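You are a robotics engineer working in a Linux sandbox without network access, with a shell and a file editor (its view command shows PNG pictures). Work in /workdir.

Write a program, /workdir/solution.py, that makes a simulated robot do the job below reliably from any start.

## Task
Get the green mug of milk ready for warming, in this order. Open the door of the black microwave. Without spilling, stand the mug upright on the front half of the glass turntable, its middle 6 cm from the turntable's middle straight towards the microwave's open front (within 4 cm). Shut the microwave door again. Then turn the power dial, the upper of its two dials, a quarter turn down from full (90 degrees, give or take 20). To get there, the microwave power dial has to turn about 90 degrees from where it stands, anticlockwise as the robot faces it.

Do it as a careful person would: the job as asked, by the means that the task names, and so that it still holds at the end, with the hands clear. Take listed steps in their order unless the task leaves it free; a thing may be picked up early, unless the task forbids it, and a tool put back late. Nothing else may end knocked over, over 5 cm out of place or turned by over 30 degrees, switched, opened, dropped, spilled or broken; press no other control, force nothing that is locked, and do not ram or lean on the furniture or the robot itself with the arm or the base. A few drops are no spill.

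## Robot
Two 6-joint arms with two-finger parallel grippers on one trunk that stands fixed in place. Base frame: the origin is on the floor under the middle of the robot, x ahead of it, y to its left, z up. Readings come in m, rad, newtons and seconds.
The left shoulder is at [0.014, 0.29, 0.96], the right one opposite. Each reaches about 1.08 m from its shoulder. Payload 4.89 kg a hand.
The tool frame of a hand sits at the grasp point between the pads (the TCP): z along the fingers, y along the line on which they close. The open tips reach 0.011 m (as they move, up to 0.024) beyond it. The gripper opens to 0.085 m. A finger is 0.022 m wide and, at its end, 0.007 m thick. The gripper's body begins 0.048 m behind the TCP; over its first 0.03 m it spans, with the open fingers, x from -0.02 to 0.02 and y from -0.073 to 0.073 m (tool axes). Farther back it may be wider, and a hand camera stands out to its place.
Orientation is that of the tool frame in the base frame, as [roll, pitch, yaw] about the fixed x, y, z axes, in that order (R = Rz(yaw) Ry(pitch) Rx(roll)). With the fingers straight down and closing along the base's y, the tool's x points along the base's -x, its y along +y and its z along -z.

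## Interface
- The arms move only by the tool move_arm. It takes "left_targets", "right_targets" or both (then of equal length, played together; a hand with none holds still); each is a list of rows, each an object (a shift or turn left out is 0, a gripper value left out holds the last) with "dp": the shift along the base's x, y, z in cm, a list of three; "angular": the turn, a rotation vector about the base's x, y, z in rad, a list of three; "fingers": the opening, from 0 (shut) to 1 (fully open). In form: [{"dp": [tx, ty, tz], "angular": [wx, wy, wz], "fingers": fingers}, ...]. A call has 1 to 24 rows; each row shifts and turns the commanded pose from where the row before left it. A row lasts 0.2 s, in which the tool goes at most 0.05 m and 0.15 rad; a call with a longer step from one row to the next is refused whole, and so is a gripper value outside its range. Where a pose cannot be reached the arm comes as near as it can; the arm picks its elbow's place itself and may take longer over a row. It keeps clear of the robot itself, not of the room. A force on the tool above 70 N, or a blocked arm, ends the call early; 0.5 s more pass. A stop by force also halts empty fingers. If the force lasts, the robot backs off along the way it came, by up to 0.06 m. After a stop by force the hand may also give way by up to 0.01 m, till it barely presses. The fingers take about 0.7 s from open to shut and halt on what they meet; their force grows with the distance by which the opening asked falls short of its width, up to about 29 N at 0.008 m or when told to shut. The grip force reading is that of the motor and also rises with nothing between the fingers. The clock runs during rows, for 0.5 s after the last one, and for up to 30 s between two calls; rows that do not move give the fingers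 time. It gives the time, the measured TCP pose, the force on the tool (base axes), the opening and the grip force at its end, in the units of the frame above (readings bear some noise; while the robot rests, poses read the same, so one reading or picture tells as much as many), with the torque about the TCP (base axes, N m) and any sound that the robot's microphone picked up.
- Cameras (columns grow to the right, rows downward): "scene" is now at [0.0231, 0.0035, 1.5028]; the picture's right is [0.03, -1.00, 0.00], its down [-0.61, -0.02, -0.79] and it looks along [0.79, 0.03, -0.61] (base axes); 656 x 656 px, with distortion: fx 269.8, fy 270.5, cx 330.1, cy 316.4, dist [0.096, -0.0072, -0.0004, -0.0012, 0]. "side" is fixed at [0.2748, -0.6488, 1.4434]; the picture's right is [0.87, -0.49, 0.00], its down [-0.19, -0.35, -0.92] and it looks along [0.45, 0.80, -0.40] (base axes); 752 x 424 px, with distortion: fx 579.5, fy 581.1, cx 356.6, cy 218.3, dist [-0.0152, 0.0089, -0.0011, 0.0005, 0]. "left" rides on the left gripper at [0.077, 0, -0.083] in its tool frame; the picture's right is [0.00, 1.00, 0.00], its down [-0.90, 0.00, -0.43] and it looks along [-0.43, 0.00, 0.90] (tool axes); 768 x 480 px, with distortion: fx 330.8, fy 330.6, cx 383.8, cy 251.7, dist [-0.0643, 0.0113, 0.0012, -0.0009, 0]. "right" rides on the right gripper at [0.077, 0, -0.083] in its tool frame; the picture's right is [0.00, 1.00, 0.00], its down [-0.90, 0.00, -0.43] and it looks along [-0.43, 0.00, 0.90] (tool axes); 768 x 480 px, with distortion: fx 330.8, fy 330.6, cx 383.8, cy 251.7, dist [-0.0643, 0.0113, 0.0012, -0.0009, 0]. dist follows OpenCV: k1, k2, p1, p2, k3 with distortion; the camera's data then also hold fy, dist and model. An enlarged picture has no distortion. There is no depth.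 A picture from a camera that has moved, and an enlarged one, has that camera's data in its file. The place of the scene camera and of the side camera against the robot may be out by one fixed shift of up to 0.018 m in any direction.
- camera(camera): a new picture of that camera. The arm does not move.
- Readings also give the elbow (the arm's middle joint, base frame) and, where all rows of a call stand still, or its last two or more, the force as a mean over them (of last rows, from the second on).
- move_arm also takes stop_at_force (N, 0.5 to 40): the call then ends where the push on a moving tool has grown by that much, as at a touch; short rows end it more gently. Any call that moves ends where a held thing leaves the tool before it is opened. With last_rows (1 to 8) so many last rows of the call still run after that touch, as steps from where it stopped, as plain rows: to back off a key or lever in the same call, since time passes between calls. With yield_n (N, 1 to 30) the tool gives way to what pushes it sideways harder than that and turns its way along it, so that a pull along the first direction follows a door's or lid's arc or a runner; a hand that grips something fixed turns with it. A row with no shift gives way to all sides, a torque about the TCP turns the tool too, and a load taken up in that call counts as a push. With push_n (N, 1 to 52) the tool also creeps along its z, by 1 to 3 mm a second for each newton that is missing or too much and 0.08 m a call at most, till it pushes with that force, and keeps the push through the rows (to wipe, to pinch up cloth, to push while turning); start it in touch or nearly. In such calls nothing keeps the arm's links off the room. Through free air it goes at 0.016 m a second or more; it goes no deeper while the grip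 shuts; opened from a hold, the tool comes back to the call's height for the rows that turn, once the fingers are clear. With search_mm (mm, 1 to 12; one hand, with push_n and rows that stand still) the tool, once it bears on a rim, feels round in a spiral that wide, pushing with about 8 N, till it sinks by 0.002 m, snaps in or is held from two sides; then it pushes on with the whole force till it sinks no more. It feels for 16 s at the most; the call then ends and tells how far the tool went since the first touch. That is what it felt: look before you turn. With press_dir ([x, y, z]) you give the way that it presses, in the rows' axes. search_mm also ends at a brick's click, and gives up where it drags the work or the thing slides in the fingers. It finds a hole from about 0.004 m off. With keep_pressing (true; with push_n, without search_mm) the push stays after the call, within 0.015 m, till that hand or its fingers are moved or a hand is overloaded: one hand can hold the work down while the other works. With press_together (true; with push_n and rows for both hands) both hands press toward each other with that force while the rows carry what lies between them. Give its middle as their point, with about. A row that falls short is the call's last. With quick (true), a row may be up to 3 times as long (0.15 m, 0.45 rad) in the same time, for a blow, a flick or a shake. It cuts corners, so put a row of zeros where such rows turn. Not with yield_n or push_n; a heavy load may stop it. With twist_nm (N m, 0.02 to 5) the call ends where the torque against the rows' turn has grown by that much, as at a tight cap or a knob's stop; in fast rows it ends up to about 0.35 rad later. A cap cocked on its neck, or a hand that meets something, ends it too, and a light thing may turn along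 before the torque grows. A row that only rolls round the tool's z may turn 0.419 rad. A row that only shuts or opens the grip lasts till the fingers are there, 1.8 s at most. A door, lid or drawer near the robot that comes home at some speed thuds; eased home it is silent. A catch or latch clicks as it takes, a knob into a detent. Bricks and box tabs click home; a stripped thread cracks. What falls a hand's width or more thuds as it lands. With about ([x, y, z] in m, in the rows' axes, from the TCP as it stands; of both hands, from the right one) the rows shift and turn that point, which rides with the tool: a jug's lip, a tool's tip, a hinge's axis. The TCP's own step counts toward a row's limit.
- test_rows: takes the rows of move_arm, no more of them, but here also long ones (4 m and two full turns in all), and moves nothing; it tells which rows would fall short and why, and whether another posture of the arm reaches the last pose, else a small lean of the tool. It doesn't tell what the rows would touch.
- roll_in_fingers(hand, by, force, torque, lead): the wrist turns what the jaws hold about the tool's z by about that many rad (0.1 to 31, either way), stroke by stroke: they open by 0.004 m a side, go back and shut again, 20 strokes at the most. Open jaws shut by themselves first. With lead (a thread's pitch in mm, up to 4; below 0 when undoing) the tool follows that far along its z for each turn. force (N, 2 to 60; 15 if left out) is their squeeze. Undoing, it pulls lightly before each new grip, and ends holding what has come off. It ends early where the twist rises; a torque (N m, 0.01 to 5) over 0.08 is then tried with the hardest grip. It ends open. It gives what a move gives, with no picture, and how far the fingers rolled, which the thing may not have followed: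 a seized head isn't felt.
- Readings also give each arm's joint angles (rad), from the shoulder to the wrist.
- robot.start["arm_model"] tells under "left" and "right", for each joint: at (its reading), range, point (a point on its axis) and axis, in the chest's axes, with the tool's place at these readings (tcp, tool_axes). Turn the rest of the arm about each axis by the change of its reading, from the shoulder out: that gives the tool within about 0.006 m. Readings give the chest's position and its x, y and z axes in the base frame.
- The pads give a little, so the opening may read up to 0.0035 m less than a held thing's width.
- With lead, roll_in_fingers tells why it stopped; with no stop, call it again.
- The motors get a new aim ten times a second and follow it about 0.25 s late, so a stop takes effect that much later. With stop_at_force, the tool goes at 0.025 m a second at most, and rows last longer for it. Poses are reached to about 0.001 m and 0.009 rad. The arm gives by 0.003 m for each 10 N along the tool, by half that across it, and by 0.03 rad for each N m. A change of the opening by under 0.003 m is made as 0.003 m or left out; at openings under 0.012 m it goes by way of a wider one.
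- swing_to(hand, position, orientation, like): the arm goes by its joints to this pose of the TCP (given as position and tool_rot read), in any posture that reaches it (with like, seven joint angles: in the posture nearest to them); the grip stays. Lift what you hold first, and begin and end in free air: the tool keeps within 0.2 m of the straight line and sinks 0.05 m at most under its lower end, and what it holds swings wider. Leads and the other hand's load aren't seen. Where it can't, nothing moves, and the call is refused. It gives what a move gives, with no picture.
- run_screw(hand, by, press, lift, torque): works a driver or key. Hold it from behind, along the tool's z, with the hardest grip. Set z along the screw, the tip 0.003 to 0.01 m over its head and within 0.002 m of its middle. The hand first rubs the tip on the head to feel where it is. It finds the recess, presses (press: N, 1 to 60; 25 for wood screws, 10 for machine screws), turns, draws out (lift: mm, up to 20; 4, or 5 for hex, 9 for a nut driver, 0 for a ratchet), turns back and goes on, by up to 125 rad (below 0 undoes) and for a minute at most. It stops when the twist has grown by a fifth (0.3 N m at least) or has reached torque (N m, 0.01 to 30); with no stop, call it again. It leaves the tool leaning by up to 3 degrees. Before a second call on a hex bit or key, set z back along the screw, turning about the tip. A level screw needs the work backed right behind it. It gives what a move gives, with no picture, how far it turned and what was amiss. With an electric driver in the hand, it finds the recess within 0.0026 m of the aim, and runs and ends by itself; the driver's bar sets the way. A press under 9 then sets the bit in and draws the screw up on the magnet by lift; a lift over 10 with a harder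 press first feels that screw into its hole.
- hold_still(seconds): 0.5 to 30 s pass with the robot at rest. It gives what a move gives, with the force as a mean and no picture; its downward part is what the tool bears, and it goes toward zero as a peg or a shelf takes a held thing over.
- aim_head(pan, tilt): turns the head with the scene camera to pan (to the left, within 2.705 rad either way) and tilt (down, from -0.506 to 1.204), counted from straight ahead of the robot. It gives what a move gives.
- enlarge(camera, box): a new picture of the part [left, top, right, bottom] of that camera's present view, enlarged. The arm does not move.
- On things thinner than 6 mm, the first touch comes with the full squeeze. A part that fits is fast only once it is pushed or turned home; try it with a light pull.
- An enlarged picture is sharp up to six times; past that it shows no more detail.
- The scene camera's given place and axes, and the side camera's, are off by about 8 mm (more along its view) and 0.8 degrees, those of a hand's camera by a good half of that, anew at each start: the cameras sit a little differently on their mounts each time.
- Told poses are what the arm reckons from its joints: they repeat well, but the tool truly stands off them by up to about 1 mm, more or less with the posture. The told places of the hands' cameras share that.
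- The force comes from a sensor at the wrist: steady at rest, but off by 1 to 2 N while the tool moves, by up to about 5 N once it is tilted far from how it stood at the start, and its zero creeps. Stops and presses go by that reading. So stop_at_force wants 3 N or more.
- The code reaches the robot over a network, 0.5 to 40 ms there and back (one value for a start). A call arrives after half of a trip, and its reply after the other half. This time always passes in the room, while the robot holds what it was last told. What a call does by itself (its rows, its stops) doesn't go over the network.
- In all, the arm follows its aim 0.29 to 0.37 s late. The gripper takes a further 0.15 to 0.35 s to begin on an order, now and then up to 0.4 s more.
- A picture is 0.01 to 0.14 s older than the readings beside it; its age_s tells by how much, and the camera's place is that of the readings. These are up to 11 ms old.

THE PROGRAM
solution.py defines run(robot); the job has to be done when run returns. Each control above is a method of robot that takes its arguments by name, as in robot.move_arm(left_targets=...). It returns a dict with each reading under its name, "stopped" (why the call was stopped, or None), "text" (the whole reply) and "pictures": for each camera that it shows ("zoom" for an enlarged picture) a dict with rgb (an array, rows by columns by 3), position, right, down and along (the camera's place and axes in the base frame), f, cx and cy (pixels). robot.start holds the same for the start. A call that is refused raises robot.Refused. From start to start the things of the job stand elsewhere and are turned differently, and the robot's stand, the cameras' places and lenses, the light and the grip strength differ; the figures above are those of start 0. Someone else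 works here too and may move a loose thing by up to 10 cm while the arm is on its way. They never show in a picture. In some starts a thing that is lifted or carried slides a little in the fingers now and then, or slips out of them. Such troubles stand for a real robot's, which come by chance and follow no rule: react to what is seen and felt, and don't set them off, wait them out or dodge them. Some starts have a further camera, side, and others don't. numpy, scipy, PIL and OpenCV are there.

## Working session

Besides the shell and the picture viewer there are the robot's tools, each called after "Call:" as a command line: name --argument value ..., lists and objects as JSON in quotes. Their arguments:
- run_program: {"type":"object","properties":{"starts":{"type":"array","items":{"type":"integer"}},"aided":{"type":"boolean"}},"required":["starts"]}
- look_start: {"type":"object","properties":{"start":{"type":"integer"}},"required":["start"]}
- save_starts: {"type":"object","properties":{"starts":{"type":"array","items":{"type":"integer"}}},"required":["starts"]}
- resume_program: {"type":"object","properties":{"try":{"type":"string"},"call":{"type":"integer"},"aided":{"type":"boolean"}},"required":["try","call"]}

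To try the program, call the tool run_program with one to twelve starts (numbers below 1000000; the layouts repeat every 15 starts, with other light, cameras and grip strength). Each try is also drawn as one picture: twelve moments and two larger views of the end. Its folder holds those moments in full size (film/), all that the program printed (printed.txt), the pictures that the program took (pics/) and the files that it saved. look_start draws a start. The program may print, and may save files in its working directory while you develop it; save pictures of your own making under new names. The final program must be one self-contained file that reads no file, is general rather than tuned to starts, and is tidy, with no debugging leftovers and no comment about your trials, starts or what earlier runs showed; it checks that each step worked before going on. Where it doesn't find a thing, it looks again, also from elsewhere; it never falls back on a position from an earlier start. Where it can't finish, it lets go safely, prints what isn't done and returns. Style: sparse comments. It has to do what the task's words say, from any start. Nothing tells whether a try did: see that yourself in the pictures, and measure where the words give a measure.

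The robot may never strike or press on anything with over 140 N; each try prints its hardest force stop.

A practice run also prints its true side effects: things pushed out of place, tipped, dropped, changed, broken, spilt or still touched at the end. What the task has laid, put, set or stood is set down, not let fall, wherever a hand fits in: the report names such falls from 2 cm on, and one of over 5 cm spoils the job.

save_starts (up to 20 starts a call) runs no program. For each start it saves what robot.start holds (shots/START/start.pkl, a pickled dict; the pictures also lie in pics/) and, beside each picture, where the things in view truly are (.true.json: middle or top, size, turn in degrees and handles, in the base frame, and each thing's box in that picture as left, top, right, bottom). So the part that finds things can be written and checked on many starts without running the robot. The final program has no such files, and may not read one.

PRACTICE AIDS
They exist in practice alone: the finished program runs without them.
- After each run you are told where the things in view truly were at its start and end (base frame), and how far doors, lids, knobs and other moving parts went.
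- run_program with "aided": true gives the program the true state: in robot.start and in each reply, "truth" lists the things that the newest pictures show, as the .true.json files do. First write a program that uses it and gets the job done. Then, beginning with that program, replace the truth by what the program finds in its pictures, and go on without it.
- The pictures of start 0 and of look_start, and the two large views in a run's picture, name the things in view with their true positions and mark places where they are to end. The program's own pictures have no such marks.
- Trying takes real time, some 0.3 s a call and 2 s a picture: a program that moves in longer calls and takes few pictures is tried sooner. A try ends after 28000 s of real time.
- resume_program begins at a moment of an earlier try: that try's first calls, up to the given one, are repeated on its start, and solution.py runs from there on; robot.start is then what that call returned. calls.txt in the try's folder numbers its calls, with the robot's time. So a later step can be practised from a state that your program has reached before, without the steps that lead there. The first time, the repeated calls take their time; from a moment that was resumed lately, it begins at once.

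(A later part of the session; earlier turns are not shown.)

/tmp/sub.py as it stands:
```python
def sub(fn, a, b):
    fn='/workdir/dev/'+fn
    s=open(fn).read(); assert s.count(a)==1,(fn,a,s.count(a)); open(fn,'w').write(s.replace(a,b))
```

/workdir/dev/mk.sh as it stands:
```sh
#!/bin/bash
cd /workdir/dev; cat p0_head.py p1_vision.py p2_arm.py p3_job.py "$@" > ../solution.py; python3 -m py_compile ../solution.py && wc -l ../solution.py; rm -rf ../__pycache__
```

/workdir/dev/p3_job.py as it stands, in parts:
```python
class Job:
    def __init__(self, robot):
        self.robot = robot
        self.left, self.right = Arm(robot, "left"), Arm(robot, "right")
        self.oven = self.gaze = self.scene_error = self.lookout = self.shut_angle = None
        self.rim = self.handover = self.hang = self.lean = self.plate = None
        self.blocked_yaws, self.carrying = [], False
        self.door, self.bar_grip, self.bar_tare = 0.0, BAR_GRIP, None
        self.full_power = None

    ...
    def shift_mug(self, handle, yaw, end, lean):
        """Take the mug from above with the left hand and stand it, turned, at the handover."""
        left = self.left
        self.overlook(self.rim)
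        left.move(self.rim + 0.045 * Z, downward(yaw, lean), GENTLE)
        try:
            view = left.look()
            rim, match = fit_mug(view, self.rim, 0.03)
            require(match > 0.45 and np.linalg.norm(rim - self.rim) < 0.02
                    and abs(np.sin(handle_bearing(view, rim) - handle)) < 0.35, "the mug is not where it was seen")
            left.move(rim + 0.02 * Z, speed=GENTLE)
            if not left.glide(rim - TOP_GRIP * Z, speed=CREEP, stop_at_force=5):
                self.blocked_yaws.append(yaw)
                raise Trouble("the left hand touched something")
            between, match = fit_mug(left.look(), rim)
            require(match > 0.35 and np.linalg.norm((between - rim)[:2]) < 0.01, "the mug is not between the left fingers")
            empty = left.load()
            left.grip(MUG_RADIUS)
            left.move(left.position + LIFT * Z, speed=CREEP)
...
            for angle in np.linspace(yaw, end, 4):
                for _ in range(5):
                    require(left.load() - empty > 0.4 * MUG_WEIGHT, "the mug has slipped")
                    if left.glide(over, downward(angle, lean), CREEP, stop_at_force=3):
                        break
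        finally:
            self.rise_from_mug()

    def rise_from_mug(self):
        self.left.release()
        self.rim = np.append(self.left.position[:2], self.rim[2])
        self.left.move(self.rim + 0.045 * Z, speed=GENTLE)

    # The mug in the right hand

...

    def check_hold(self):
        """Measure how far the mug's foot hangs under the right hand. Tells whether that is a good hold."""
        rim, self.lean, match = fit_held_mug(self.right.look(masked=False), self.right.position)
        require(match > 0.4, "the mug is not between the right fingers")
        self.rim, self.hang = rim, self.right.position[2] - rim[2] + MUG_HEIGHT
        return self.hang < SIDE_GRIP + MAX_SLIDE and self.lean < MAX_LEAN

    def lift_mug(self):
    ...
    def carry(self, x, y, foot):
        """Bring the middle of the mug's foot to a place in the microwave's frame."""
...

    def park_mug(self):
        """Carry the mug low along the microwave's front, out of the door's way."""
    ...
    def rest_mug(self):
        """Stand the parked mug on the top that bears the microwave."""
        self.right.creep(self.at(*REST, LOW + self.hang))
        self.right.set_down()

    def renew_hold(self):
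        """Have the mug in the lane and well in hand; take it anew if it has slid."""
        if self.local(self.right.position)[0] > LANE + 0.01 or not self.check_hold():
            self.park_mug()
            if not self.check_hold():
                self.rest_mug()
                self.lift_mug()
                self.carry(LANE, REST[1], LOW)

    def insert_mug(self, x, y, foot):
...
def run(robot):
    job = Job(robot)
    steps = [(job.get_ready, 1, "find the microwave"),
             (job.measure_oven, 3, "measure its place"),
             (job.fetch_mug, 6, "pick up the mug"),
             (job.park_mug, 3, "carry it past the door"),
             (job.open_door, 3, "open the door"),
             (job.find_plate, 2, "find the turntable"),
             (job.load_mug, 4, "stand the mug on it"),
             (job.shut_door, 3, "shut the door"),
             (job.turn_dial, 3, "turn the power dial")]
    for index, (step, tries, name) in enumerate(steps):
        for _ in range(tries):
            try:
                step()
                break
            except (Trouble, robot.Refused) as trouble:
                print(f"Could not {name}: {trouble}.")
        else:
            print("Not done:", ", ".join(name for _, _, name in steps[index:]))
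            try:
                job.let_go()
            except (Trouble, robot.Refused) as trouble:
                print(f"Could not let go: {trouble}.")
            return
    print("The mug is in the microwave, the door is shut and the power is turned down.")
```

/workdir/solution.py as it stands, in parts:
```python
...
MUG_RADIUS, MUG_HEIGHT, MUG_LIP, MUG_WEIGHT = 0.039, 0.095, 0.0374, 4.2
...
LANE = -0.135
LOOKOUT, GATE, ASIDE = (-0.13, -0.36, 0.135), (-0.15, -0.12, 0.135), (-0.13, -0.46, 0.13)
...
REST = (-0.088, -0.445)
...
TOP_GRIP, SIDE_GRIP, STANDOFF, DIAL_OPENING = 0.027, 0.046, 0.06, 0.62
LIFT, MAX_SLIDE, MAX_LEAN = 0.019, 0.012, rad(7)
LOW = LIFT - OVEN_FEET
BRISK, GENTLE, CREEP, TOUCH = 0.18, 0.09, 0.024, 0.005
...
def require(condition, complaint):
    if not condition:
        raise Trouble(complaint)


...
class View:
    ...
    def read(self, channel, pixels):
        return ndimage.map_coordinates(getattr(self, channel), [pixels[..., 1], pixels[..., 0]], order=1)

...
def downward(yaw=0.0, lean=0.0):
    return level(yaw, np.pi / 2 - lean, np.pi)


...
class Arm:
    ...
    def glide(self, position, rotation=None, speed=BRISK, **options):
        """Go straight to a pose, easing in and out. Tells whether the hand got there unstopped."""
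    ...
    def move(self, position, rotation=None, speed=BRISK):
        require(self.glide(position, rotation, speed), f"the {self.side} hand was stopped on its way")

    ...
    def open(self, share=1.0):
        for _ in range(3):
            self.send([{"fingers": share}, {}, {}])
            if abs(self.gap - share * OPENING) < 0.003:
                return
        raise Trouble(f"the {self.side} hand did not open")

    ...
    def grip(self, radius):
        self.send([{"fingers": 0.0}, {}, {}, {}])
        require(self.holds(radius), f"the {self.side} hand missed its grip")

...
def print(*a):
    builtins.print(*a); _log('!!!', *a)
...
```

View /workdir/runs/015_start103/film.png

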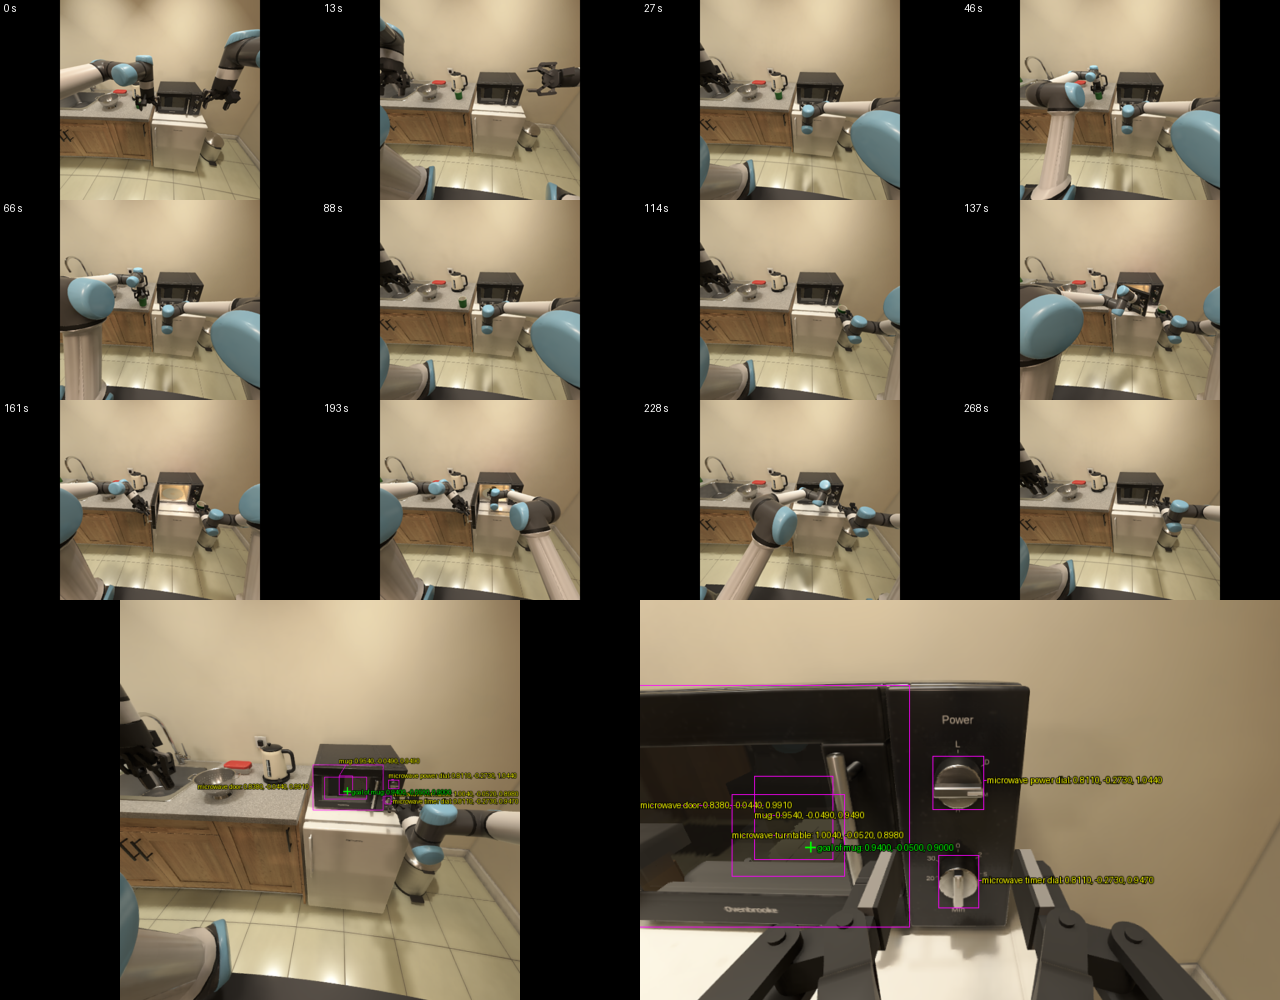

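```bash
cd /workdir/dev; python3 - <<'EOF'
exec(open('/tmp/sub.py').read())
sub('p3_job.py','def check_hold(self):','def check_hold(self, slide=MAX_SLIDE):')
sub('p3_job.py','''        rim, self.lean, match = fit_held_mug''','''        rim, lean, match = fit_held_mug''')
sub('p3_job.py','self.hang < SIDE_GRIP + MAX_SLIDE and self.lean < MAX_LEAN','self.hang < SIDE_GRIP + slide and lean < MAX_LEAN')
sub('p3_job.py','self.hang = self.lean = self.plate','self.hang = self.plate')
sub('p3_job.py','''LANE + 0.01 or not self.check_hold():
            self.park_mug()
            if not self.check_hold():
                self.rest_mug()
                self.lift_mug()
                self.carry(LANE, REST[1], LOW)
''','''LANE + 0.01 or not self.check_hold(MAX_SLIDE / 2):
            self.park_mug()
            self.rest_mug()
            self.lift_mug()
            self.carry(LANE, REST[1], LOW)
''')
sub('p3_job.py','''            require(match > 0.35 and np.linalg.norm((between - rim)[:2]) < 0.01, "the mug is not between the left fingers")
            empty = left.load()
            left.grip(MUG_RADIUS)
            left.move(left.position + LIFT * Z, speed=CREEP)
            over = np.append(self.handover[:2], left.position[2])
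            for angle in np.linspace(yaw, end, 4):
                for _ in range(5):
                    require(left.load() - empty > 0.4 * MUG_WEIGHT, "the mug has slipped")
                    if left.glide(over, downward(angle, lean), CREEP, stop_at_force=3):
                        break
        finally:
            self.rise_from_mug()
''','''            require(match > 0.35 and np.linalg.norm((between - rim)[:2]) < 0.01,
                    "the mug is not between the left fingers")
            self.convey_mug([downward(angle, lean) for angle in np.linspace(yaw, end, 4)])
        finally:
            self.rise_from_mug()

    def convey_mug(self, rotations):
        """Lift the mug, bring it over the handover and turn it, for as long as its weight is felt."""
        left = self.left
        empty = left.load()
        left.grip(MUG_RADIUS)
        left.move(left.position + LIFT * Z, speed=CREEP)
        over = np.append(self.handover[:2], left.position[2])
        for rotation in rotations:
            for _ in range(5):
                require(left.load() - empty > 0.4 * MUG_WEIGHT, "the mug has slipped")
                if left.glide(over, rotation, CREEP, stop_at_force=3):
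                    break
''')
sub('p3_job.py','(job.fetch_mug, 6,','(job.fetch_mug, 10,')
sub('p3_job.py','(job.load_mug, 4,','(job.load_mug, 6,')
sub('p3_job.py','''print(f"Could not {name}: {trouble}.")''','''print(f"A try to {name} failed: {trouble}.")''')
sub('p3_job.py','"measure its place"','"measure the microwave\'s place"')
sub('p3_job.py','"carry it past the door"','"carry the mug past the door"')
sub('p3_job.py','"stand the mug on it"','"stand the mug on the turntable"')
EOF
bash mk.sh; cd ..; awk 'length>120{print FILENAME": "FNR": "length}' solution.py; python3 - <<'EOF'
import ast,re,collections
s=open('/workdir/solution.py').read(); t=ast.parse(s)
load=collections.Counter(); store=set()
for n in ast.walk(t):
    if isinstance(n,(ast.Name,ast.Attribute)):
        k=n.id if isinstance(n,ast.Name) else n.attr
        if isinstance(n.ctx,ast.Load): load[k]+=1
        else: store.add(k)
    elif isinstance(n,(ast.FunctionDef,ast.ClassDef)): store.add(n.name)
print('unused',[k for k in store if not load[k]])
for f in ast.walk(t):
    if isinstance(f,ast.FunctionDef):
        L={n.id for n in ast.walk(f) if isinstance(n,ast.Name) and isinstance(n.ctx,ast.Load)}
        S={n.id for n in ast.walk(f) if isinstance(n,ast.Name) and isinstance(n.ctx,ast.Store)}|{a.arg for a in f.args.args}
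        if S-L-{'_'}: print(f.name,S-L-{'_'})
EOF
sed -n '/^class Job/,/# The door/p' solution.py
```

```text
966 ../solution.py
unused ['warm', 'light', '_', 'run', '__init__']
class Job:
    def __init__(self, robot):
        self.robot = robot
        self.left, self.right = Arm(robot, "left"), Arm(robot, "right")
        self.oven = self.gaze = self.scene_error = self.lookout = self.shut_angle = None
        self.rim = self.handover = self.hang = self.plate = None
        self.blocked_yaws, self.carrying = [], False
        self.door, self.bar_grip, self.bar_tare = 0.0, BAR_GRIP, None
        self.full_power = None

    def at(self, x, y, z):
        return placed(self.oven, [x, y, z])

    def local(self, points):
        return (points - self.oven[:3]) @ turn(Z, self.oven[3])

    def scene(self, gaze, shift=0.0):
        self.robot.aim_head(pan=gaze[0], tilt=gaze[1])
        return View(self.robot.camera(camera="scene")["pictures"]["scene"], shift)

    def enlarged(self, box, shift=0.0):
        return View(self.robot.enlarge(camera="scene", box=box)["pictures"]["zoom"], shift)

    # Finding things

    def get_ready(self):
        self.left.calibrate(np.array([0.36, 0.47, 1.27]))
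        self.right.calibrate(np.array([0.36, -0.47, 1.27]))
        for self.gaze in GAZES:
            self.oven, match = spot_oven(self.scene(self.gaze))
            if match > 0.65:
                break
        require(match > 0.65, "the microwave is not in sight")
        self.scene_error = np.zeros(3)
        self.right.move(np.array([0.42, -0.4, 1.27]), downward())
        # The right wrist flips over, so that the hand can point ahead all along the microwave's front.
        self.right.swing([0.44, -0.18, 1.33], [1.79, -0.63, 2.79], [-0.41, -0.38, 0, 1.72, 0.56, 0.25, -0.16])
        self.right.swing([0.55, -0.4, 1.27], [np.pi, -np.pi / 2, 0.0], [-0.49, -0.44, 0, 1.95, -0.07, -1.08, 0])

    def measure_oven(self):
        self.lookout = self.at(*LOOKOUT), level(self.oven[3] + rad(15))
        views = []
        for pose in (self.lookout, (self.at(*GATE), level(self.oven[3]))):
            self.right.move(*pose)
            views.append(self.right.look())
        oven, match = fit_oven(views, self.oven, (40, 20, 10, 5, 3))
        require(np.linalg.norm(oven[:3] - self.oven[:3]) < 0.06, "the cameras disagree on the microwave's place")
        self.scene_error, self.oven = self.scene_error + oven[:3] - self.oven[:3], oven
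        require(match > 0.4, "the microwave is not clearly seen")
        self.shut_angle, _ = fit_door(views[0], oven, rad(np.arange(-2, 2.1, 0.5)))

    def mug_guesses(self):
        if self.rim is not None:
            yield self.rim
        for gaze in GAZES:
            self.left.move(STANDBY, downward())
            view = self.scene(gaze)
            for spot in green_spots(view):
                if np.linalg.norm(spot - LEFT_SHOULDER) < 1.2:
                    zoom = self.enlarged(view.box(spot, 0.25))
                    for closer in green_spots(zoom)[:2]:
                        rim, match = fit_mug(zoom, closer)
                        if match > 0.5 and np.linalg.norm(rim - LEFT_SHOULDER) < 1.05:
                            yield rim

    def hover(self, point):
        """A place for looking down on a point, higher than the microwave."""
        return np.append(point[:2], max(point[2] + 0.2, self.oven[2] + OVEN_SIZE[2] + 0.07))

    def overlook(self, point):
        """Bring the left camera as steeply over a point as the arm reaches."""
        for back, lean in ((0.02, 0), (0.05, 8), (0.1, 15), (0.17, 25)):
            position, rotation = self.hover(point - back * X), downward(0.0, rad(lean))
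            if self.left.reaches([(position + 0.02 * X, rotation)]):
                break
        self.left.move(position, rotation)

    def survey_mug(self):
        """Find the mug from above with the left camera. Gives the way that its handle points."""
        for guess in self.mug_guesses():
            for _ in range(3):
                self.overlook(guess)
                view = self.left.look()
                rim, match = fit_mug(view, guess, 0.15)
                if match < 0.5:
                    break
                if np.linalg.norm(rim - guess) < 0.03:
                    self.rim = rim
                    return handle_bearing(view, rim)
                guess = rim
        raise Trouble("the mug is not in sight")

    def find_handover(self):
        """The rim's place when the mug stands nearest to the right hand but clear of the counter's edges."""
        height = self.local(self.rim)[2]
        views = []
        for offset in ([-0.02, 0.02, 0], [-0.02, -0.02, 0], [-0.05, -0.04, 0], [-0.05, 0, 0]):
            self.left.move(self.hover(self.at(*HANDOVER, height) + offset), downward())
            views.append(self.left.look())
            if len(views) > 1:
                corner, clarity = counter_corner(views[-2:], self.rim - MUG_HEIGHT * Z, self.oven[3])
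                if clarity > 0.03:
                    return self.at(*np.maximum(self.local(corner)[:2] + MUG_RADIUS + 0.01, HANDOVER), height)
        raise Trouble("the counter's corner is not in sight")

    # The mug on the counter

    def fetch_mug(self):
        if self.left.holds(MUG_RADIUS):
            self.rise_from_mug()
        if self.right.holds(MUG_RADIUS):
            self.leave_mug()
        self.right.move(self.at(*GATE), level(self.oven[3]))
        approach = self.oven[3] + APPROACH
        for _ in range(4):
            handle = self.survey_mug()
            if self.handover is None:
                self.handover = self.find_handover()
            if np.linalg.norm((self.rim - self.handover)[:2]) < 0.015 and abs(wrap(approach - handle)) < rad(18):
                break
            self.shift_mug(handle, *self.plan_shift(handle, approach))
        else:
            raise Trouble("the mug does not stay where it is put")
        self.left.move(STANDBY, downward())
        try:
            self.embrace_mug(approach, distance=0.09, tolerance=0.025)
            self.lift_mug()
        except Trouble:
            self.leave_mug()
            raise

    def plan_shift(self, handle, approach):
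        """The hand's yaw for gripping the mug from above, that for setting it down, and its lean."""
        plans = []
        for yaw, lean in itertools.product(rad(np.arange(-70, 71, 10)), rad([0, 15, 30])):
            wanted = wrap(yaw + approach - handle)
            end = np.clip(wanted, -rad(135), rad(135))
            blocked = sum(abs(yaw - other) < rad(25) for other in self.blocked_yaws)
            if abs(np.sin(handle - yaw)) < 0.72:
                plans.append((abs(yaw) + 4 * lean + 6 * abs(wanted - end) + blocked, yaw, end, lean))
        for _, yaw, end, lean in sorted(plans):
            poses = [(self.rim + 0.05 * Z, downward(yaw, lean))]
            poses += [(self.handover + 0.05 * Z, downward(angle, lean)) for angle in np.linspace(yaw, end, 5)]
            hand = self.local(np.concatenate([p + HAND_CORNERS @ r.T for p, r in poses]))
            clear = np.maximum(-hand[:, 0], hand[:, 1]).min() > 0.015
            if clear and self.left.reaches([(p + 0.025 * X, r) for p, r in poses]):
                return yaw, end, lean
        raise Trouble("the mug is out of reach")

    def shift_mug(self, handle, yaw, end, lean):
        """Take the mug from above with the left hand and stand it, turned, at the handover."""
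        left = self.left
        self.overlook(self.rim)
        left.move(self.rim + 0.045 * Z, downward(yaw, lean), GENTLE)
        try:
            view = left.look()
            rim, match = fit_mug(view, self.rim, 0.03)
            require(match > 0.45 and np.linalg.norm(rim - self.rim) < 0.02
                    and abs(np.sin(handle_bearing(view, rim) - handle)) < 0.35, "the mug is not where it was seen")
            left.move(rim + 0.02 * Z, speed=GENTLE)
            if not left.glide(rim - TOP_GRIP * Z, speed=CREEP, stop_at_force=5):
                self.blocked_yaws.append(yaw)
                raise Trouble("the left hand touched something")
            between, match = fit_mug(left.look(), rim)
            require(match > 0.35 and np.linalg.norm((between - rim)[:2]) < 0.01,
                    "the mug is not between the left fingers")
            self.convey_mug([downward(angle, lean) for angle in np.linspace(yaw, end, 4)])
        finally:
            self.rise_from_mug()

    def convey_mug(self, rotations):
        """Lift the mug, bring it over the handover and turn it, for as long as its weight is felt."""
        left = self.left
        empty = left.load()
        left.grip(MUG_RADIUS)
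        left.move(left.position + LIFT * Z, speed=CREEP)
        over = np.append(self.handover[:2], left.position[2])
        for rotation in rotations:
            for _ in range(5):
                require(left.load() - empty > 0.4 * MUG_WEIGHT, "the mug has slipped")
                if left.glide(over, rotation, CREEP, stop_at_force=3):
                    break

    def rise_from_mug(self):
        self.left.release()
        self.rim = np.append(self.left.position[:2], self.rim[2])
        self.left.move(self.rim + 0.045 * Z, speed=GENTLE)

    # The mug in the right hand

    def embrace_mug(self, yaw, distance, tolerance):
        """Look at the standing mug from the side, then bring the open right fingers round it."""
        drop, ahead = (MUG_HEIGHT - SIDE_GRIP) * Z, heading(yaw)
        self.right.move(self.rim - drop - distance * ahead + 0.015 * Z, level(yaw), GENTLE)
        rim, match = fit_mug(self.right.look(), self.rim, tolerance)
        require(match > 0.5 and np.linalg.norm(rim - self.rim) < tolerance, "the mug is not where it was seen")
        self.rim = rim
        self.right.move(rim - drop - STANDOFF * ahead, level(yaw), GENTLE)
        self.right.creep(rim - drop, level(yaw))

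    def check_hold(self, slide=MAX_SLIDE):
        """Measure how far the mug's foot hangs under the right hand. Tells whether that is a good hold."""
        rim, lean, match = fit_held_mug(self.right.look(masked=False), self.right.position)
        require(match > 0.4, "the mug is not between the right fingers")
        self.rim, self.hang = rim, self.right.position[2] - rim[2] + MUG_HEIGHT
        return self.hang < SIDE_GRIP + slide and lean < MAX_LEAN

    def lift_mug(self):
        right, self.carrying = self.right, True
        for _ in range(3):
            self.check_hold()
            right.creep(right.position + (SIDE_GRIP - self.hang) * Z)
            right.grip(MUG_RADIUS)
            if right.glide(right.position + LIFT * Z, speed=CREEP) and self.check_hold():
                return
            right.set_down()
        raise Trouble("the mug keeps slipping")

    def leave_mug(self):
        right = self.right
        right.release()
        if self.carrying:
            x, y, _ = self.local(right.position)
            standing = self.at(x, y, (PLATE[2] if x > 0 else -OVEN_FEET) + MUG_HEIGHT)
            self.rim = standing if y < 0 else np.append(standing[:2], self.handover[2])
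            self.carrying = False
        right.back_off(np.clip(STANDOFF - (self.rim - right.position) @ right.rotation[:, 2], 0, STANDOFF))

    def regain_mug(self):
        """If the mug is no longer in the right hand, take it again where it stands."""
        self.right.send([{}])
        if not self.right.holds(MUG_RADIUS):
            self.leave_mug()
            self.embrace_mug(bearing(self.right.rotation[:, 2]), distance=STANDOFF, tolerance=0.05)
            self.lift_mug()

    def carry(self, x, y, foot):
        """Bring the middle of the mug's foot to a place in the microwave's frame."""
        self.right.move(self.at(x, y, foot + self.hang), level(self.oven[3]), GENTLE)

    def park_mug(self):
        """Carry the mug low along the microwave's front, out of the door's way."""
        self.regain_mug()
        _, y, foot = self.local(self.right.position - self.hang * Z)
        self.carry(LANE, min(y, -0.04), foot)
        self.check_hold()
        self.carry(LANE, min(y, GATE[1]), LOW)
        self.carry(LANE, REST[1], LOW)

    def rest_mug(self):
        """Stand the parked mug on the top that bears the microwave."""
        self.right.creep(self.at(*REST, LOW + self.hang))
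        self.right.set_down()

    def renew_hold(self):
        """Have the mug in the lane and well in hand; take it anew if it has slid."""
        if self.local(self.right.position)[0] > LANE + 0.01 or not self.check_hold(MAX_SLIDE / 2):
            self.park_mug()
            self.rest_mug()
            self.lift_mug()
            self.carry(LANE, REST[1], LOW)

    def insert_mug(self, x, y, foot):
        self.carry(LANE, y, LOW)
        require(self.check_hold(), "the mug has slid in the fingers")
        self.carry(REST[0], y, LOW)
        self.carry(-0.06, y, foot)
        require(self.check_hold(), "the mug has slid in the fingers")
        self.carry(x, y, min(foot, CEILING - HAND_TOP - self.hang))

    def load_mug(self):
        right = self.right
        x, y, top = self.local(self.plate) - PLATE_OFFSET * X
        goal = self.at(x, y, top + MUG_HEIGHT)
        self.regain_mug()
        if self.local(right.position)[0] < x - 0.04:
            self.renew_hold()
            self.insert_mug(x - 0.03, y, top + PLATE_LIP + LIFT)
        right.glide(np.append(goal[:2], right.position[2]), speed=CREEP, stop_at_force=4)
        self.leave_mug()
        right.back_off(0.03)
        rim, match = fit_mug(right.look(), self.rim, 0.03)
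        require(match > 0.5 and np.linalg.norm(rim - goal) < 0.02, "the mug is not in its place")
        right.move(self.at(LANE, y, top + LIFT + SIDE_GRIP), speed=GENTLE)

    # The door
```

```bash
cd /workdir/dev; python3 - <<'EOF'
exec(open('/tmp/sub.py').read())
sub('p3_job.py','''        self.carry(LANE, min(y, GATE[1]), LOW)
        self.carry(LANE, REST[1], LOW)
''','''        self.carry(LANE, min(y, GATE[1]), LOW)
        self.carry(LANE, REST[1], LOW)
        self.check_hold()
''')
EOF
bash mk.sh; cd ..; grep -n 'open(\|pickle\|truth\|FAULT\|development' solution.py; tail -48 solution.py; md5sum solution.py
```

```text
967 ../solution.py
472:    def open(self, share=1.0):
499:                return self.open()
506:            self.open()
824:        left.open(0.5)
842:        self.left.open(0.5)
917:        right.open(DIAL_OPENING)
925:            right.open(DIAL_OPENING)
            right.move(face - 0.045 * heading(yaw), level(yaw), GENTLE)
            right.creep(face - 0.01 * heading(yaw), level(yaw))
            right.grip(DIAL_RADIUS)
            right.move(right.position, right.rotation @ turn(Z, turned - rad(90)))
        finally:
            right.open(DIAL_OPENING)
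            right.back_off(0.06)
        _, turned = self.read_dial()
        require(abs(turned - rad(90)) < rad(10), f"the dial has turned by {np.degrees(turned):.0f} degrees")
        right.back_off(0.05)

    def let_go(self):
        if self.left.holds(MUG_RADIUS):
            self.rise_from_mug()
        if self.right.holds(MUG_RADIUS):
            self.park_mug()
            self.rest_mug()
            self.leave_mug()
        if self.left.holds(BAR_RADIUS):
            self.leave_bar()


def run(robot):
    job = Job(robot)
    steps = [(job.get_ready, 1, "find the microwave"),
             (job.measure_oven, 3, "measure the microwave's place"),
             (job.fetch_mug, 10, "pick up the mug"),
             (job.park_mug, 3, "carry the mug past the door"),
             (job.open_door, 3, "open the door"),
             (job.find_plate, 2, "find the turntable"),
             (job.load_mug, 6, "stand the mug on the turntable"),
             (job.shut_door, 3, "shut the door"),
             (job.turn_dial, 3, "turn the power dial")]
    for index, (step, tries, name) in enumerate(steps):
        for _ in range(tries):
            try:
                step()
                break
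            except (Trouble, robot.Refused) as trouble:
                print(f"A try to {name} failed: {trouble}.")
        else:
            print("Not done:", ", ".join(name for _, _, name in steps[index:]))
            try:
                job.let_go()
            except (Trouble, robot.Refused) as trouble:
                print(f"Could not let go: {trouble}.")
            return
    print("The mug is in the microwave, the door is shut and the power is turned down.")
a4067e186b915400ed5cadfaa0fb2dc8  solution.py
```

Call:
run_program --starts '[3007,3008,3009,3010,3011,3012,3013,3014,3015,3016]'

```text
start 3007: the program ran to its end; ended at 232 s after 140 calls; force stops 0; side effects: none; picture: runs/016_start3007/film.png
truly, at the start (base frame, m): microwave door middle [0.838, -0.044, 0.991], turned to 0.0 degrees (shut 0.0, open 100.0); mug middle [0.817, 0.301, 0.957], turned -107.0 degrees; microwave power dial middle [0.81, -0.273, 1.044], turned to 180.0 degrees (shut 0.0, open 180.0)
truly, at the end (base frame, m): microwave door middle [0.838, -0.044, 0.991], turned to -0.0 degrees (shut 0.0, open 100.0); mug middle [0.951, -0.054, 0.949], turned -3.0 degrees; microwave plate top [1.004, -0.052, 0.902], turned -90.0 degrees; microwave power dial middle [0.81, -0.273, 1.044], turned to 90.2 degrees (shut 0.0, open 180.0); microwave timer dial middle [0.81, -0.273, 0.947], turned to 0.0 degrees (shut 0.0, open 300.0); microwave turntable middle [1.004, -0.052, 0.898], turned to 0.1 degrees (shut 0.0, open 90.0)
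truly, parts that move: microwave door turns from 0 (shut) to 100 (open) degrees: 0 at the start, 0 to 90.1 on the way, -0 at the end; microwave power dial turns from 0 (shut) to 180 (open) degrees: 180 at the start, 90.2 to 180 on the way, 90.2 at the end; microwave timer dial turns from 0 (shut) to 300 (open) degrees: 0 at the start, 0 to 0 on the way, 0 at the end; microwave turntable turns from 0 (shut) to 90 (open) degrees: 0 at the start, 0 to 0.1 on the way, 0.1 at the end; kettle switch turns from 0 (shut) to 14 (open) degrees: 0 at the start, 0 to 0 on the way, 0 at the end; kettle lid turns from 0 (shut) to 82 (open) degrees: -0 at the start, -0 to -0 on the way, -0 at the end
The mug is in the microwave, the door is shut and the power is turned down.

start 3008: the program ran to its end; ended at 219 s after 142 calls; force stops 0; side effects: none; picture: runs/016_start3008/film.png
truly, at the start (base frame, m): microwave door middle [0.838, -0.044, 0.991], turned to 0.0 degrees (shut 0.0, open 100.0); mug middle [0.808, 0.359, 0.957], turned 4.0 degrees; microwave power dial middle [0.81, -0.273, 1.044], turned to 180.0 degrees (shut 0.0, open 180.0); microwave timer dial middle [0.81, -0.273, 0.947], turned to 0.0 degrees (shut 0.0, open 300.0)
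truly, at the end (base frame, m): microwave door middle [0.838, -0.044, 0.991], turned to -0.0 degrees (shut 0.0, open 100.0); mug middle [0.952, -0.052, 0.949], turned -1.0 degrees; microwave plate top [1.004, -0.052, 0.902], turned -90.0 degrees; microwave power dial middle [0.81, -0.273, 1.044], turned to 89.9 degrees (shut 0.0, open 180.0); microwave timer dial middle [0.81, -0.273, 0.947], turned to 0.0 degrees (shut 0.0, open 300.0); microwave turntable middle [1.004, -0.052, 0.898], turned to -0.0 degrees (shut 0.0, open 90.0)
truly, parts that move: microwave door turns from 0 (shut) to 100 (open) degrees: 0 at the start, 0 to 90 on the way, -0 at the end; microwave power dial turns from 0 (shut) to 180 (open) degrees: 180 at the start, 89.9 to 180 on the way, 89.9 at the end; microwave timer dial turns from 0 (shut) to 300 (open) degrees: 0 at the start, 0 to 0 on the way, 0 at the end; microwave turntable turns from 0 (shut) to 90 (open) degrees: 0 at the start, 0 to 0 on the way, -0 at the end; kettle switch turns from 0 (shut) to 14 (open) degrees: 0 at the start, 0 to 0 on the way, 0 at the end; kettle lid turns from 0 (shut) to 82 (open) degrees: -0 at the start, -0 to -0 on the way, -0 at the end
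The mug is in the microwave, the door is shut and the power is turned down.

start 3009: the program ran to its end; ended at 231 s after 140 calls; force stops 0; side effects: none; picture: runs/016_start3009/film.png
truly, at the start (base frame, m): microwave door middle [0.838, -0.044, 0.991], turned to 0.0 degrees (shut 0.0, open 100.0); mug middle [0.838, 0.44, 0.957], turned 93.0 degrees; microwave plate top [1.004, -0.052, 0.902], turned -90.0 degrees; microwave power dial middle [0.811, -0.273, 1.044], turned to 180.0 degrees (shut 0.0, open 180.0)
truly, at the end (base frame, m): microwave door middle [0.838, -0.044, 0.991], turned to -0.0 degrees (shut 0.0, open 100.0); mug middle [0.95, -0.051, 0.949], turned 1.0 degrees; microwave plate top [1.004, -0.052, 0.902], turned -90.0 degrees; microwave power dial middle [0.811, -0.273, 1.044], turned to 90.2 degrees (shut 0.0, open 180.0); microwave timer dial middle [0.811, -0.273, 0.947], turned to 0.0 degrees (shut 0.0, open 300.0); microwave turntable middle [1.004, -0.052, 0.898], turned to -0.1 degrees (shut 0.0, open 90.0)
truly, parts that move: microwave door turns from 0 (shut) to 100 (open) degrees: 0 at the start, 0 to 90.2 on the way, -0 at the end; microwave power dial turns from 0 (shut) to 180 (open) degrees: 180 at the start, 90.2 to 180 on the way, 90.2 at the end; microwave timer dial turns from 0 (shut) to 300 (open) degrees: 0 at the start, 0 to 0 on the way, 0 at the end; microwave turntable turns from 0 (shut) to 90 (open) degrees: 0 at the start, -0.1 to 0 on the way, -0.1 at the end; kettle switch turns from 0 (shut) to 14 (open) degrees: 0 at the start, 0 to 0 on the way, 0 at the end; kettle lid turns from 0 (shut) to 82 (open) degrees: -0 at the start, -0 to -0 on the way, -0 at the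 end
The mug is in the microwave, the door is shut and the power is turned down.

start 3010: the program ran to its end; ended at 233 s after 140 calls; force stops 0; side effects: none; picture: runs/016_start3010/film.png
truly, at the start (base frame, m): microwave door middle [0.788, 0.006, 0.991], turned to 0.0 degrees (shut 0.0, open 100.0); mug middle [0.8, 0.408, 0.957], turned 178.0 degrees; microwave plate top [0.954, -0.002, 0.902], turned -90.0 degrees; microwave power dial middle [0.76, -0.223, 1.044], turned to 180.0 degrees (shut 0.0, open 180.0)
truly, at the end (base frame, m): microwave door middle [0.788, 0.006, 0.991], turned to 0.0 degrees (shut 0.0, open 100.0); mug middle [0.904, -0.001, 0.949], turned 0.0 degrees; microwave plate top [0.954, -0.002, 0.902], turned -90.0 degrees; microwave power dial middle [0.76, -0.223, 1.044], turned to 89.7 degrees (shut 0.0, open 180.0); microwave timer dial middle [0.76, -0.223, 0.947], turned to 0.0 degrees (shut 0.0, open 300.0); microwave turntable middle [0.954, -0.002, 0.898], turned to -0.1 degrees (shut 0.0, open 90.0)
truly, parts that move: microwave door turns from 0 (shut) to 100 (open) degrees: 0 at the start, 0 to 90.2 on the way, 0 at the end; microwave power dial turns from 0 (shut) to 180 (open) degrees: 180 at the start, 89.7 to 180 on the way, 89.7 at the end; microwave timer dial turns from 0 (shut) to 300 (open) degrees: 0 at the start, 0 to 0 on the way, 0 at the end; microwave turntable turns from 0 (shut) to 90 (open) degrees: 0 at the start, -0.1 to 0 on the way, -0.1 at the end; kettle lid turns from 0 (shut) to 82 (open) degrees: -0 at the start, -0 to -0 on the way, -0 at the end; kettle switch turns from 0 (shut) to 14 (open) degrees: 0 at the start, 0 to 0 on the way, 0 at the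 end
The mug is in the microwave, the door is shut and the power is turned down.

start 3011: the program ran to its end; ended at 235 s after 140 calls; force stops 0; side effects: none; picture: runs/016_start3011/film.png
truly, at the start (base frame, m): microwave door middle [0.688, 0.006, 0.991], turned to 0.0 degrees (shut 0.0, open 100.0); mug middle [0.673, 0.414, 0.957], turned -167.0 degrees; microwave power dial middle [0.66, -0.223, 1.044], turned to 180.0 degrees (shut 0.0, open 180.0); microwave timer dial middle [0.66, -0.223, 0.947], turned to 0.0 degrees (shut 0.0, open 300.0); kettle switch middle [0.811, 0.411, 0.948], turned to 0.0 degrees (shut 0.0, open 14.0)
truly, at the end (base frame, m): microwave door middle [0.688, 0.006, 0.991], turned to -0.0 degrees (shut 0.0, open 100.0); mug middle [0.802, 0.0, 0.949], turned -1.0 degrees; microwave plate top [0.854, -0.002, 0.902], turned -90.0 degrees; microwave power dial middle [0.66, -0.223, 1.044], turned to 90.1 degrees (shut 0.0, open 180.0); microwave timer dial middle [0.66, -0.223, 0.947], turned to 0.0 degrees (shut 0.0, open 300.0); microwave turntable middle [0.854, -0.002, 0.898], turned to 0.1 degrees (shut 0.0, open 90.0)
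truly, parts that move: microwave door turns from 0 (shut) to 100 (open) degrees: 0 at the start, 0 to 90.6 on the way, -0 at the end; microwave power dial turns from 0 (shut) to 180 (open) degrees: 180 at the start, 90.1 to 180 on the way, 90.1 at the end; microwave timer dial turns from 0 (shut) to 300 (open) degrees: 0 at the start, 0 to 0 on the way, 0 at the end; kettle switch turns from 0 (shut) to 14 (open) degrees: 0 at the start, 0 to 0 on the way, 0 at the end; microwave turntable turns from 0 (shut) to 90 (open) degrees: 0 at the start, 0 to 0.1 on the way, 0.1 at the end; kettle lid turns from 0 (shut) to 82 (open) degrees: -0 at the start, -0 to -0 on the way, -0 at the end
The mug is in the microwave, the door is shut and the power is turned down.

start 3012: the program ran to its end; ended at 224 s after 138 calls; force stops 0; side effects: none; picture: runs/016_start3012/film.png
truly, at the start (base frame, m): microwave door middle [0.888, 0.006, 0.991], turned to 0.0 degrees (shut 0.0, open 100.0); mug middle [0.784, 0.451, 0.957], turned -79.0 degrees; microwave power dial middle [0.86, -0.223, 1.044], turned to 180.0 degrees (shut 0.0, open 180.0)
truly, at the end (base frame, m): microwave door middle [0.888, 0.006, 0.991], turned to -0.0 degrees (shut 0.0, open 100.0); mug middle [0.997, -0.005, 0.949], turned -7.0 degrees; microwave plate top [1.054, -0.002, 0.902], turned -90.0 degrees; microwave power dial middle [0.86, -0.223, 1.044], turned to 90.0 degrees (shut 0.0, open 180.0); microwave timer dial middle [0.86, -0.223, 0.947], turned to 0.0 degrees (shut 0.0, open 300.0); microwave turntable middle [1.054, -0.002, 0.898], turned to -0.0 degrees (shut 0.0, open 90.0)
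truly, parts that move: microwave door turns from 0 (shut) to 100 (open) degrees: 0 at the start, 0 to 90 on the way, -0 at the end; microwave power dial turns from 0 (shut) to 180 (open) degrees: 180 at the start, 90 to 180 on the way, 90 at the end; microwave timer dial turns from 0 (shut) to 300 (open) degrees: 0 at the start, 0 to 0 on the way, 0 at the end; microwave turntable turns from 0 (shut) to 90 (open) degrees: 0 at the start, 0 to 0 on the way, -0 at the end; kettle lid turns from 0 (shut) to 82 (open) degrees: -0 at the start, -0 to -0 on the way, -0 at the end; kettle switch turns from 0 (shut) to 14 (open) degrees: 0 at the start, 0 to 0 on the way, 0 at the end
The mug is in the microwave, the door is shut and the power is turned down.

start 3013: the program ran to its end; ended at 287 s after 188 calls; force stops 0; side effects: none; picture: runs/016_start3013/film.png
truly, at the start (base frame, m): microwave door middle [0.838, -0.044, 0.991], turned to 0.0 degrees (shut 0.0, open 100.0); mug middle [0.864, 0.34, 0.957], turned -11.0 degrees; microwave power dial middle [0.81, -0.273, 1.044], turned to 180.0 degrees (shut 0.0, open 180.0)
truly, at the end (base frame, m): microwave door middle [0.838, -0.044, 0.991], turned to -0.0 degrees (shut 0.0, open 100.0); mug middle [0.949, -0.054, 0.949], turned 0.0 degrees; microwave plate top [1.004, -0.052, 0.902], turned -90.0 degrees; microwave power dial middle [0.81, -0.273, 1.044], turned to 89.9 degrees (shut 0.0, open 180.0); microwave timer dial middle [0.81, -0.273, 0.947], turned to 0.0 degrees (shut 0.0, open 300.0); microwave turntable middle [1.004, -0.052, 0.898], turned to -0.0 degrees (shut 0.0, open 90.0)
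truly, parts that move: microwave door turns from 0 (shut) to 100 (open) degrees: 0 at the start, 0 to 90.5 on the way, -0 at the end; microwave power dial turns from 0 (shut) to 180 (open) degrees: 180 at the start, 89.9 to 180 on the way, 89.9 at the end; microwave timer dial turns from 0 (shut) to 300 (open) degrees: 0 at the start, 0 to 0 on the way, 0 at the end; microwave turntable turns from 0 (shut) to 90 (open) degrees: 0 at the start, 0 to 0 on the way, -0 at the end; kettle lid turns from 0 (shut) to 82 (open) degrees: -0 at the start, -0 to -0 on the way, -0 at the end; kettle switch turns from 0 (shut) to 14 (open) degrees: 0 at the start, 0 to 0 on the way, 0 at the end
A try to pick up the mug failed: the mug has slipped.
The mug is in the microwave, the door is shut and the power is turned down.

start 3014: the program ran to its end; ended at 221 s after 138 calls; force stops 0; side effects: none; picture: runs/016_start3014/film.png
truly, at the start (base frame, m): microwave door middle [0.788, 0.006, 0.991], turned to 0.0 degrees (shut 0.0, open 100.0); mug middle [0.772, 0.423, 0.957], turned 82.0 degrees; microwave plate top [0.954, -0.002, 0.902], turned -90.0 degrees; microwave power dial middle [0.76, -0.223, 1.044], turned to 180.0 degrees (shut 0.0, open 180.0); microwave timer dial middle [0.76, -0.223, 0.947], turned to 0.0 degrees (shut 0.0, open 300.0)
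truly, at the end (base frame, m): microwave door middle [0.788, 0.006, 0.991], turned to -0.0 degrees (shut 0.0, open 100.0); mug middle [0.899, -0.003, 0.949], turned 2.0 degrees; microwave plate top [0.954, -0.002, 0.902], turned -90.0 degrees; microwave power dial middle [0.76, -0.223, 1.044], turned to 89.5 degrees (shut 0.0, open 180.0); microwave timer dial middle [0.76, -0.223, 0.947], turned to 0.0 degrees (shut 0.0, open 300.0); microwave turntable middle [0.954, -0.002, 0.898], turned to -0.0 degrees (shut 0.0, open 90.0)
truly, parts that move: microwave door turns from 0 (shut) to 100 (open) degrees: 0 at the start, 0 to 90 on the way, -0 at the end; microwave power dial turns from 0 (shut) to 180 (open) degrees: 180 at the start, 89.5 to 180 on the way, 89.5 at the end; microwave timer dial turns from 0 (shut) to 300 (open) degrees: 0 at the start, 0 to 0 on the way, 0 at the end; microwave turntable turns from 0 (shut) to 90 (open) degrees: 0 at the start, 0 to 0 on the way, -0 at the end; kettle lid turns from 0 (shut) to 82 (open) degrees: -0 at the start, -0 to -0 on the way, -0 at the end; kettle switch turns from 0 (shut) to 14 (open) degrees: 0 at the start, 0 to 0 on the way, 0 at the end
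The mug is in the microwave, the door is shut and the power is turned down.

start 3015: the program ran to its end; ended at 262 s after 164 calls; force stops 0; side effects: none; picture: runs/016_start3015/film.png
truly, at the start (base frame, m): microwave door middle [0.838, -0.044, 0.991], turned to 0.0 degrees (shut 0.0, open 100.0); mug middle [0.755, 0.35, 0.957], turned 107.0 degrees; microwave power dial middle [0.81, -0.273, 1.044], turned to 180.0 degrees (shut 0.0, open 180.0); microwave timer dial middle [0.81, -0.273, 0.947], turned to 0.0 degrees (shut 0.0, open 300.0)
truly, at the end (base frame, m): microwave door middle [0.838, -0.044, 0.991], turned to -0.0 degrees (shut 0.0, open 100.0); mug middle [0.95, -0.051, 0.949], turned 0.0 degrees; microwave plate top [1.004, -0.052, 0.902], turned -90.0 degrees; microwave power dial middle [0.81, -0.273, 1.044], turned to 89.9 degrees (shut 0.0, open 180.0); microwave timer dial middle [0.81, -0.273, 0.947], turned to 0.0 degrees (shut 0.0, open 300.0); microwave turntable middle [1.004, -0.052, 0.898], turned to -0.2 degrees (shut 0.0, open 90.0)
truly, parts that move: microwave door turns from 0 (shut) to 100 (open) degrees: 0 at the start, 0 to 90.5 on the way, -0 at the end; microwave power dial turns from 0 (shut) to 180 (open) degrees: 180 at the start, 89.9 to 180 on the way, 89.9 at the end; microwave timer dial turns from 0 (shut) to 300 (open) degrees: 0 at the start, 0 to 0 on the way, 0 at the end; microwave turntable turns from 0 (shut) to 90 (open) degrees: 0 at the start, -0.2 to 0 on the way, -0.2 at the end; kettle switch turns from 0 (shut) to 14 (open) degrees: 0 at the start, 0 to 0 on the way, 0 at the end; kettle lid turns from 0 (shut) to 82 (open) degrees: -0 at the start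, -0 to -0 on the way, -0 at the end
The mug is in the microwave, the door is shut and the power is turned down.

start 3016: the program ran to its end; ended at 258 s after 159 calls; force stops 0; side effects: none; picture: runs/016_start3016/film.png
truly, at the start (base frame, m): microwave door middle [0.838, -0.044, 0.991], turned to 0.0 degrees (shut 0.0, open 100.0); mug middle [0.81, 0.41, 0.957], turned 164.0 degrees; microwave power dial middle [0.811, -0.273, 1.044], turned to 180.0 degrees (shut 0.0, open 180.0)
truly, at the end (base frame, m): microwave door middle [0.838, -0.044, 0.991], turned to 0.0 degrees (shut 0.0, open 100.0); mug middle [0.949, -0.056, 0.949], turned 0.0 degrees; microwave plate top [1.004, -0.052, 0.902], turned -90.0 degrees; microwave power dial middle [0.811, -0.273, 1.044], turned to 89.9 degrees (shut 0.0, open 180.0); microwave timer dial middle [0.811, -0.273, 0.947], turned to 0.0 degrees (shut 0.0, open 300.0); microwave turntable middle [1.004, -0.052, 0.898], turned to 0.0 degrees (shut 0.0, open 90.0)
truly, parts that move: microwave door turns from 0 (shut) to 100 (open) degrees: 0 at the start, 0 to 89.7 on the way, 0 at the end; microwave power dial turns from 0 (shut) to 180 (open) degrees: 180 at the start, 89.9 to 180 on the way, 89.9 at the end; microwave timer dial turns from 0 (shut) to 300 (open) degrees: 0 at the start, 0 to 0 on the way, 0 at the end; microwave turntable turns from 0 (shut) to 90 (open) degrees: 0 at the start, 0 to 0 on the way, 0 at the end; kettle lid turns from 0 (shut) to 82 (open) degrees: -0 at the start, -0 to -0 on the way, -0 at the end; kettle switch turns from 0 (shut) to 14 (open) degrees: 0 at the start, 0 to 0 on the way, 0 at the end
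The mug is in the microwave, the door is shut and the power is turned down.
```

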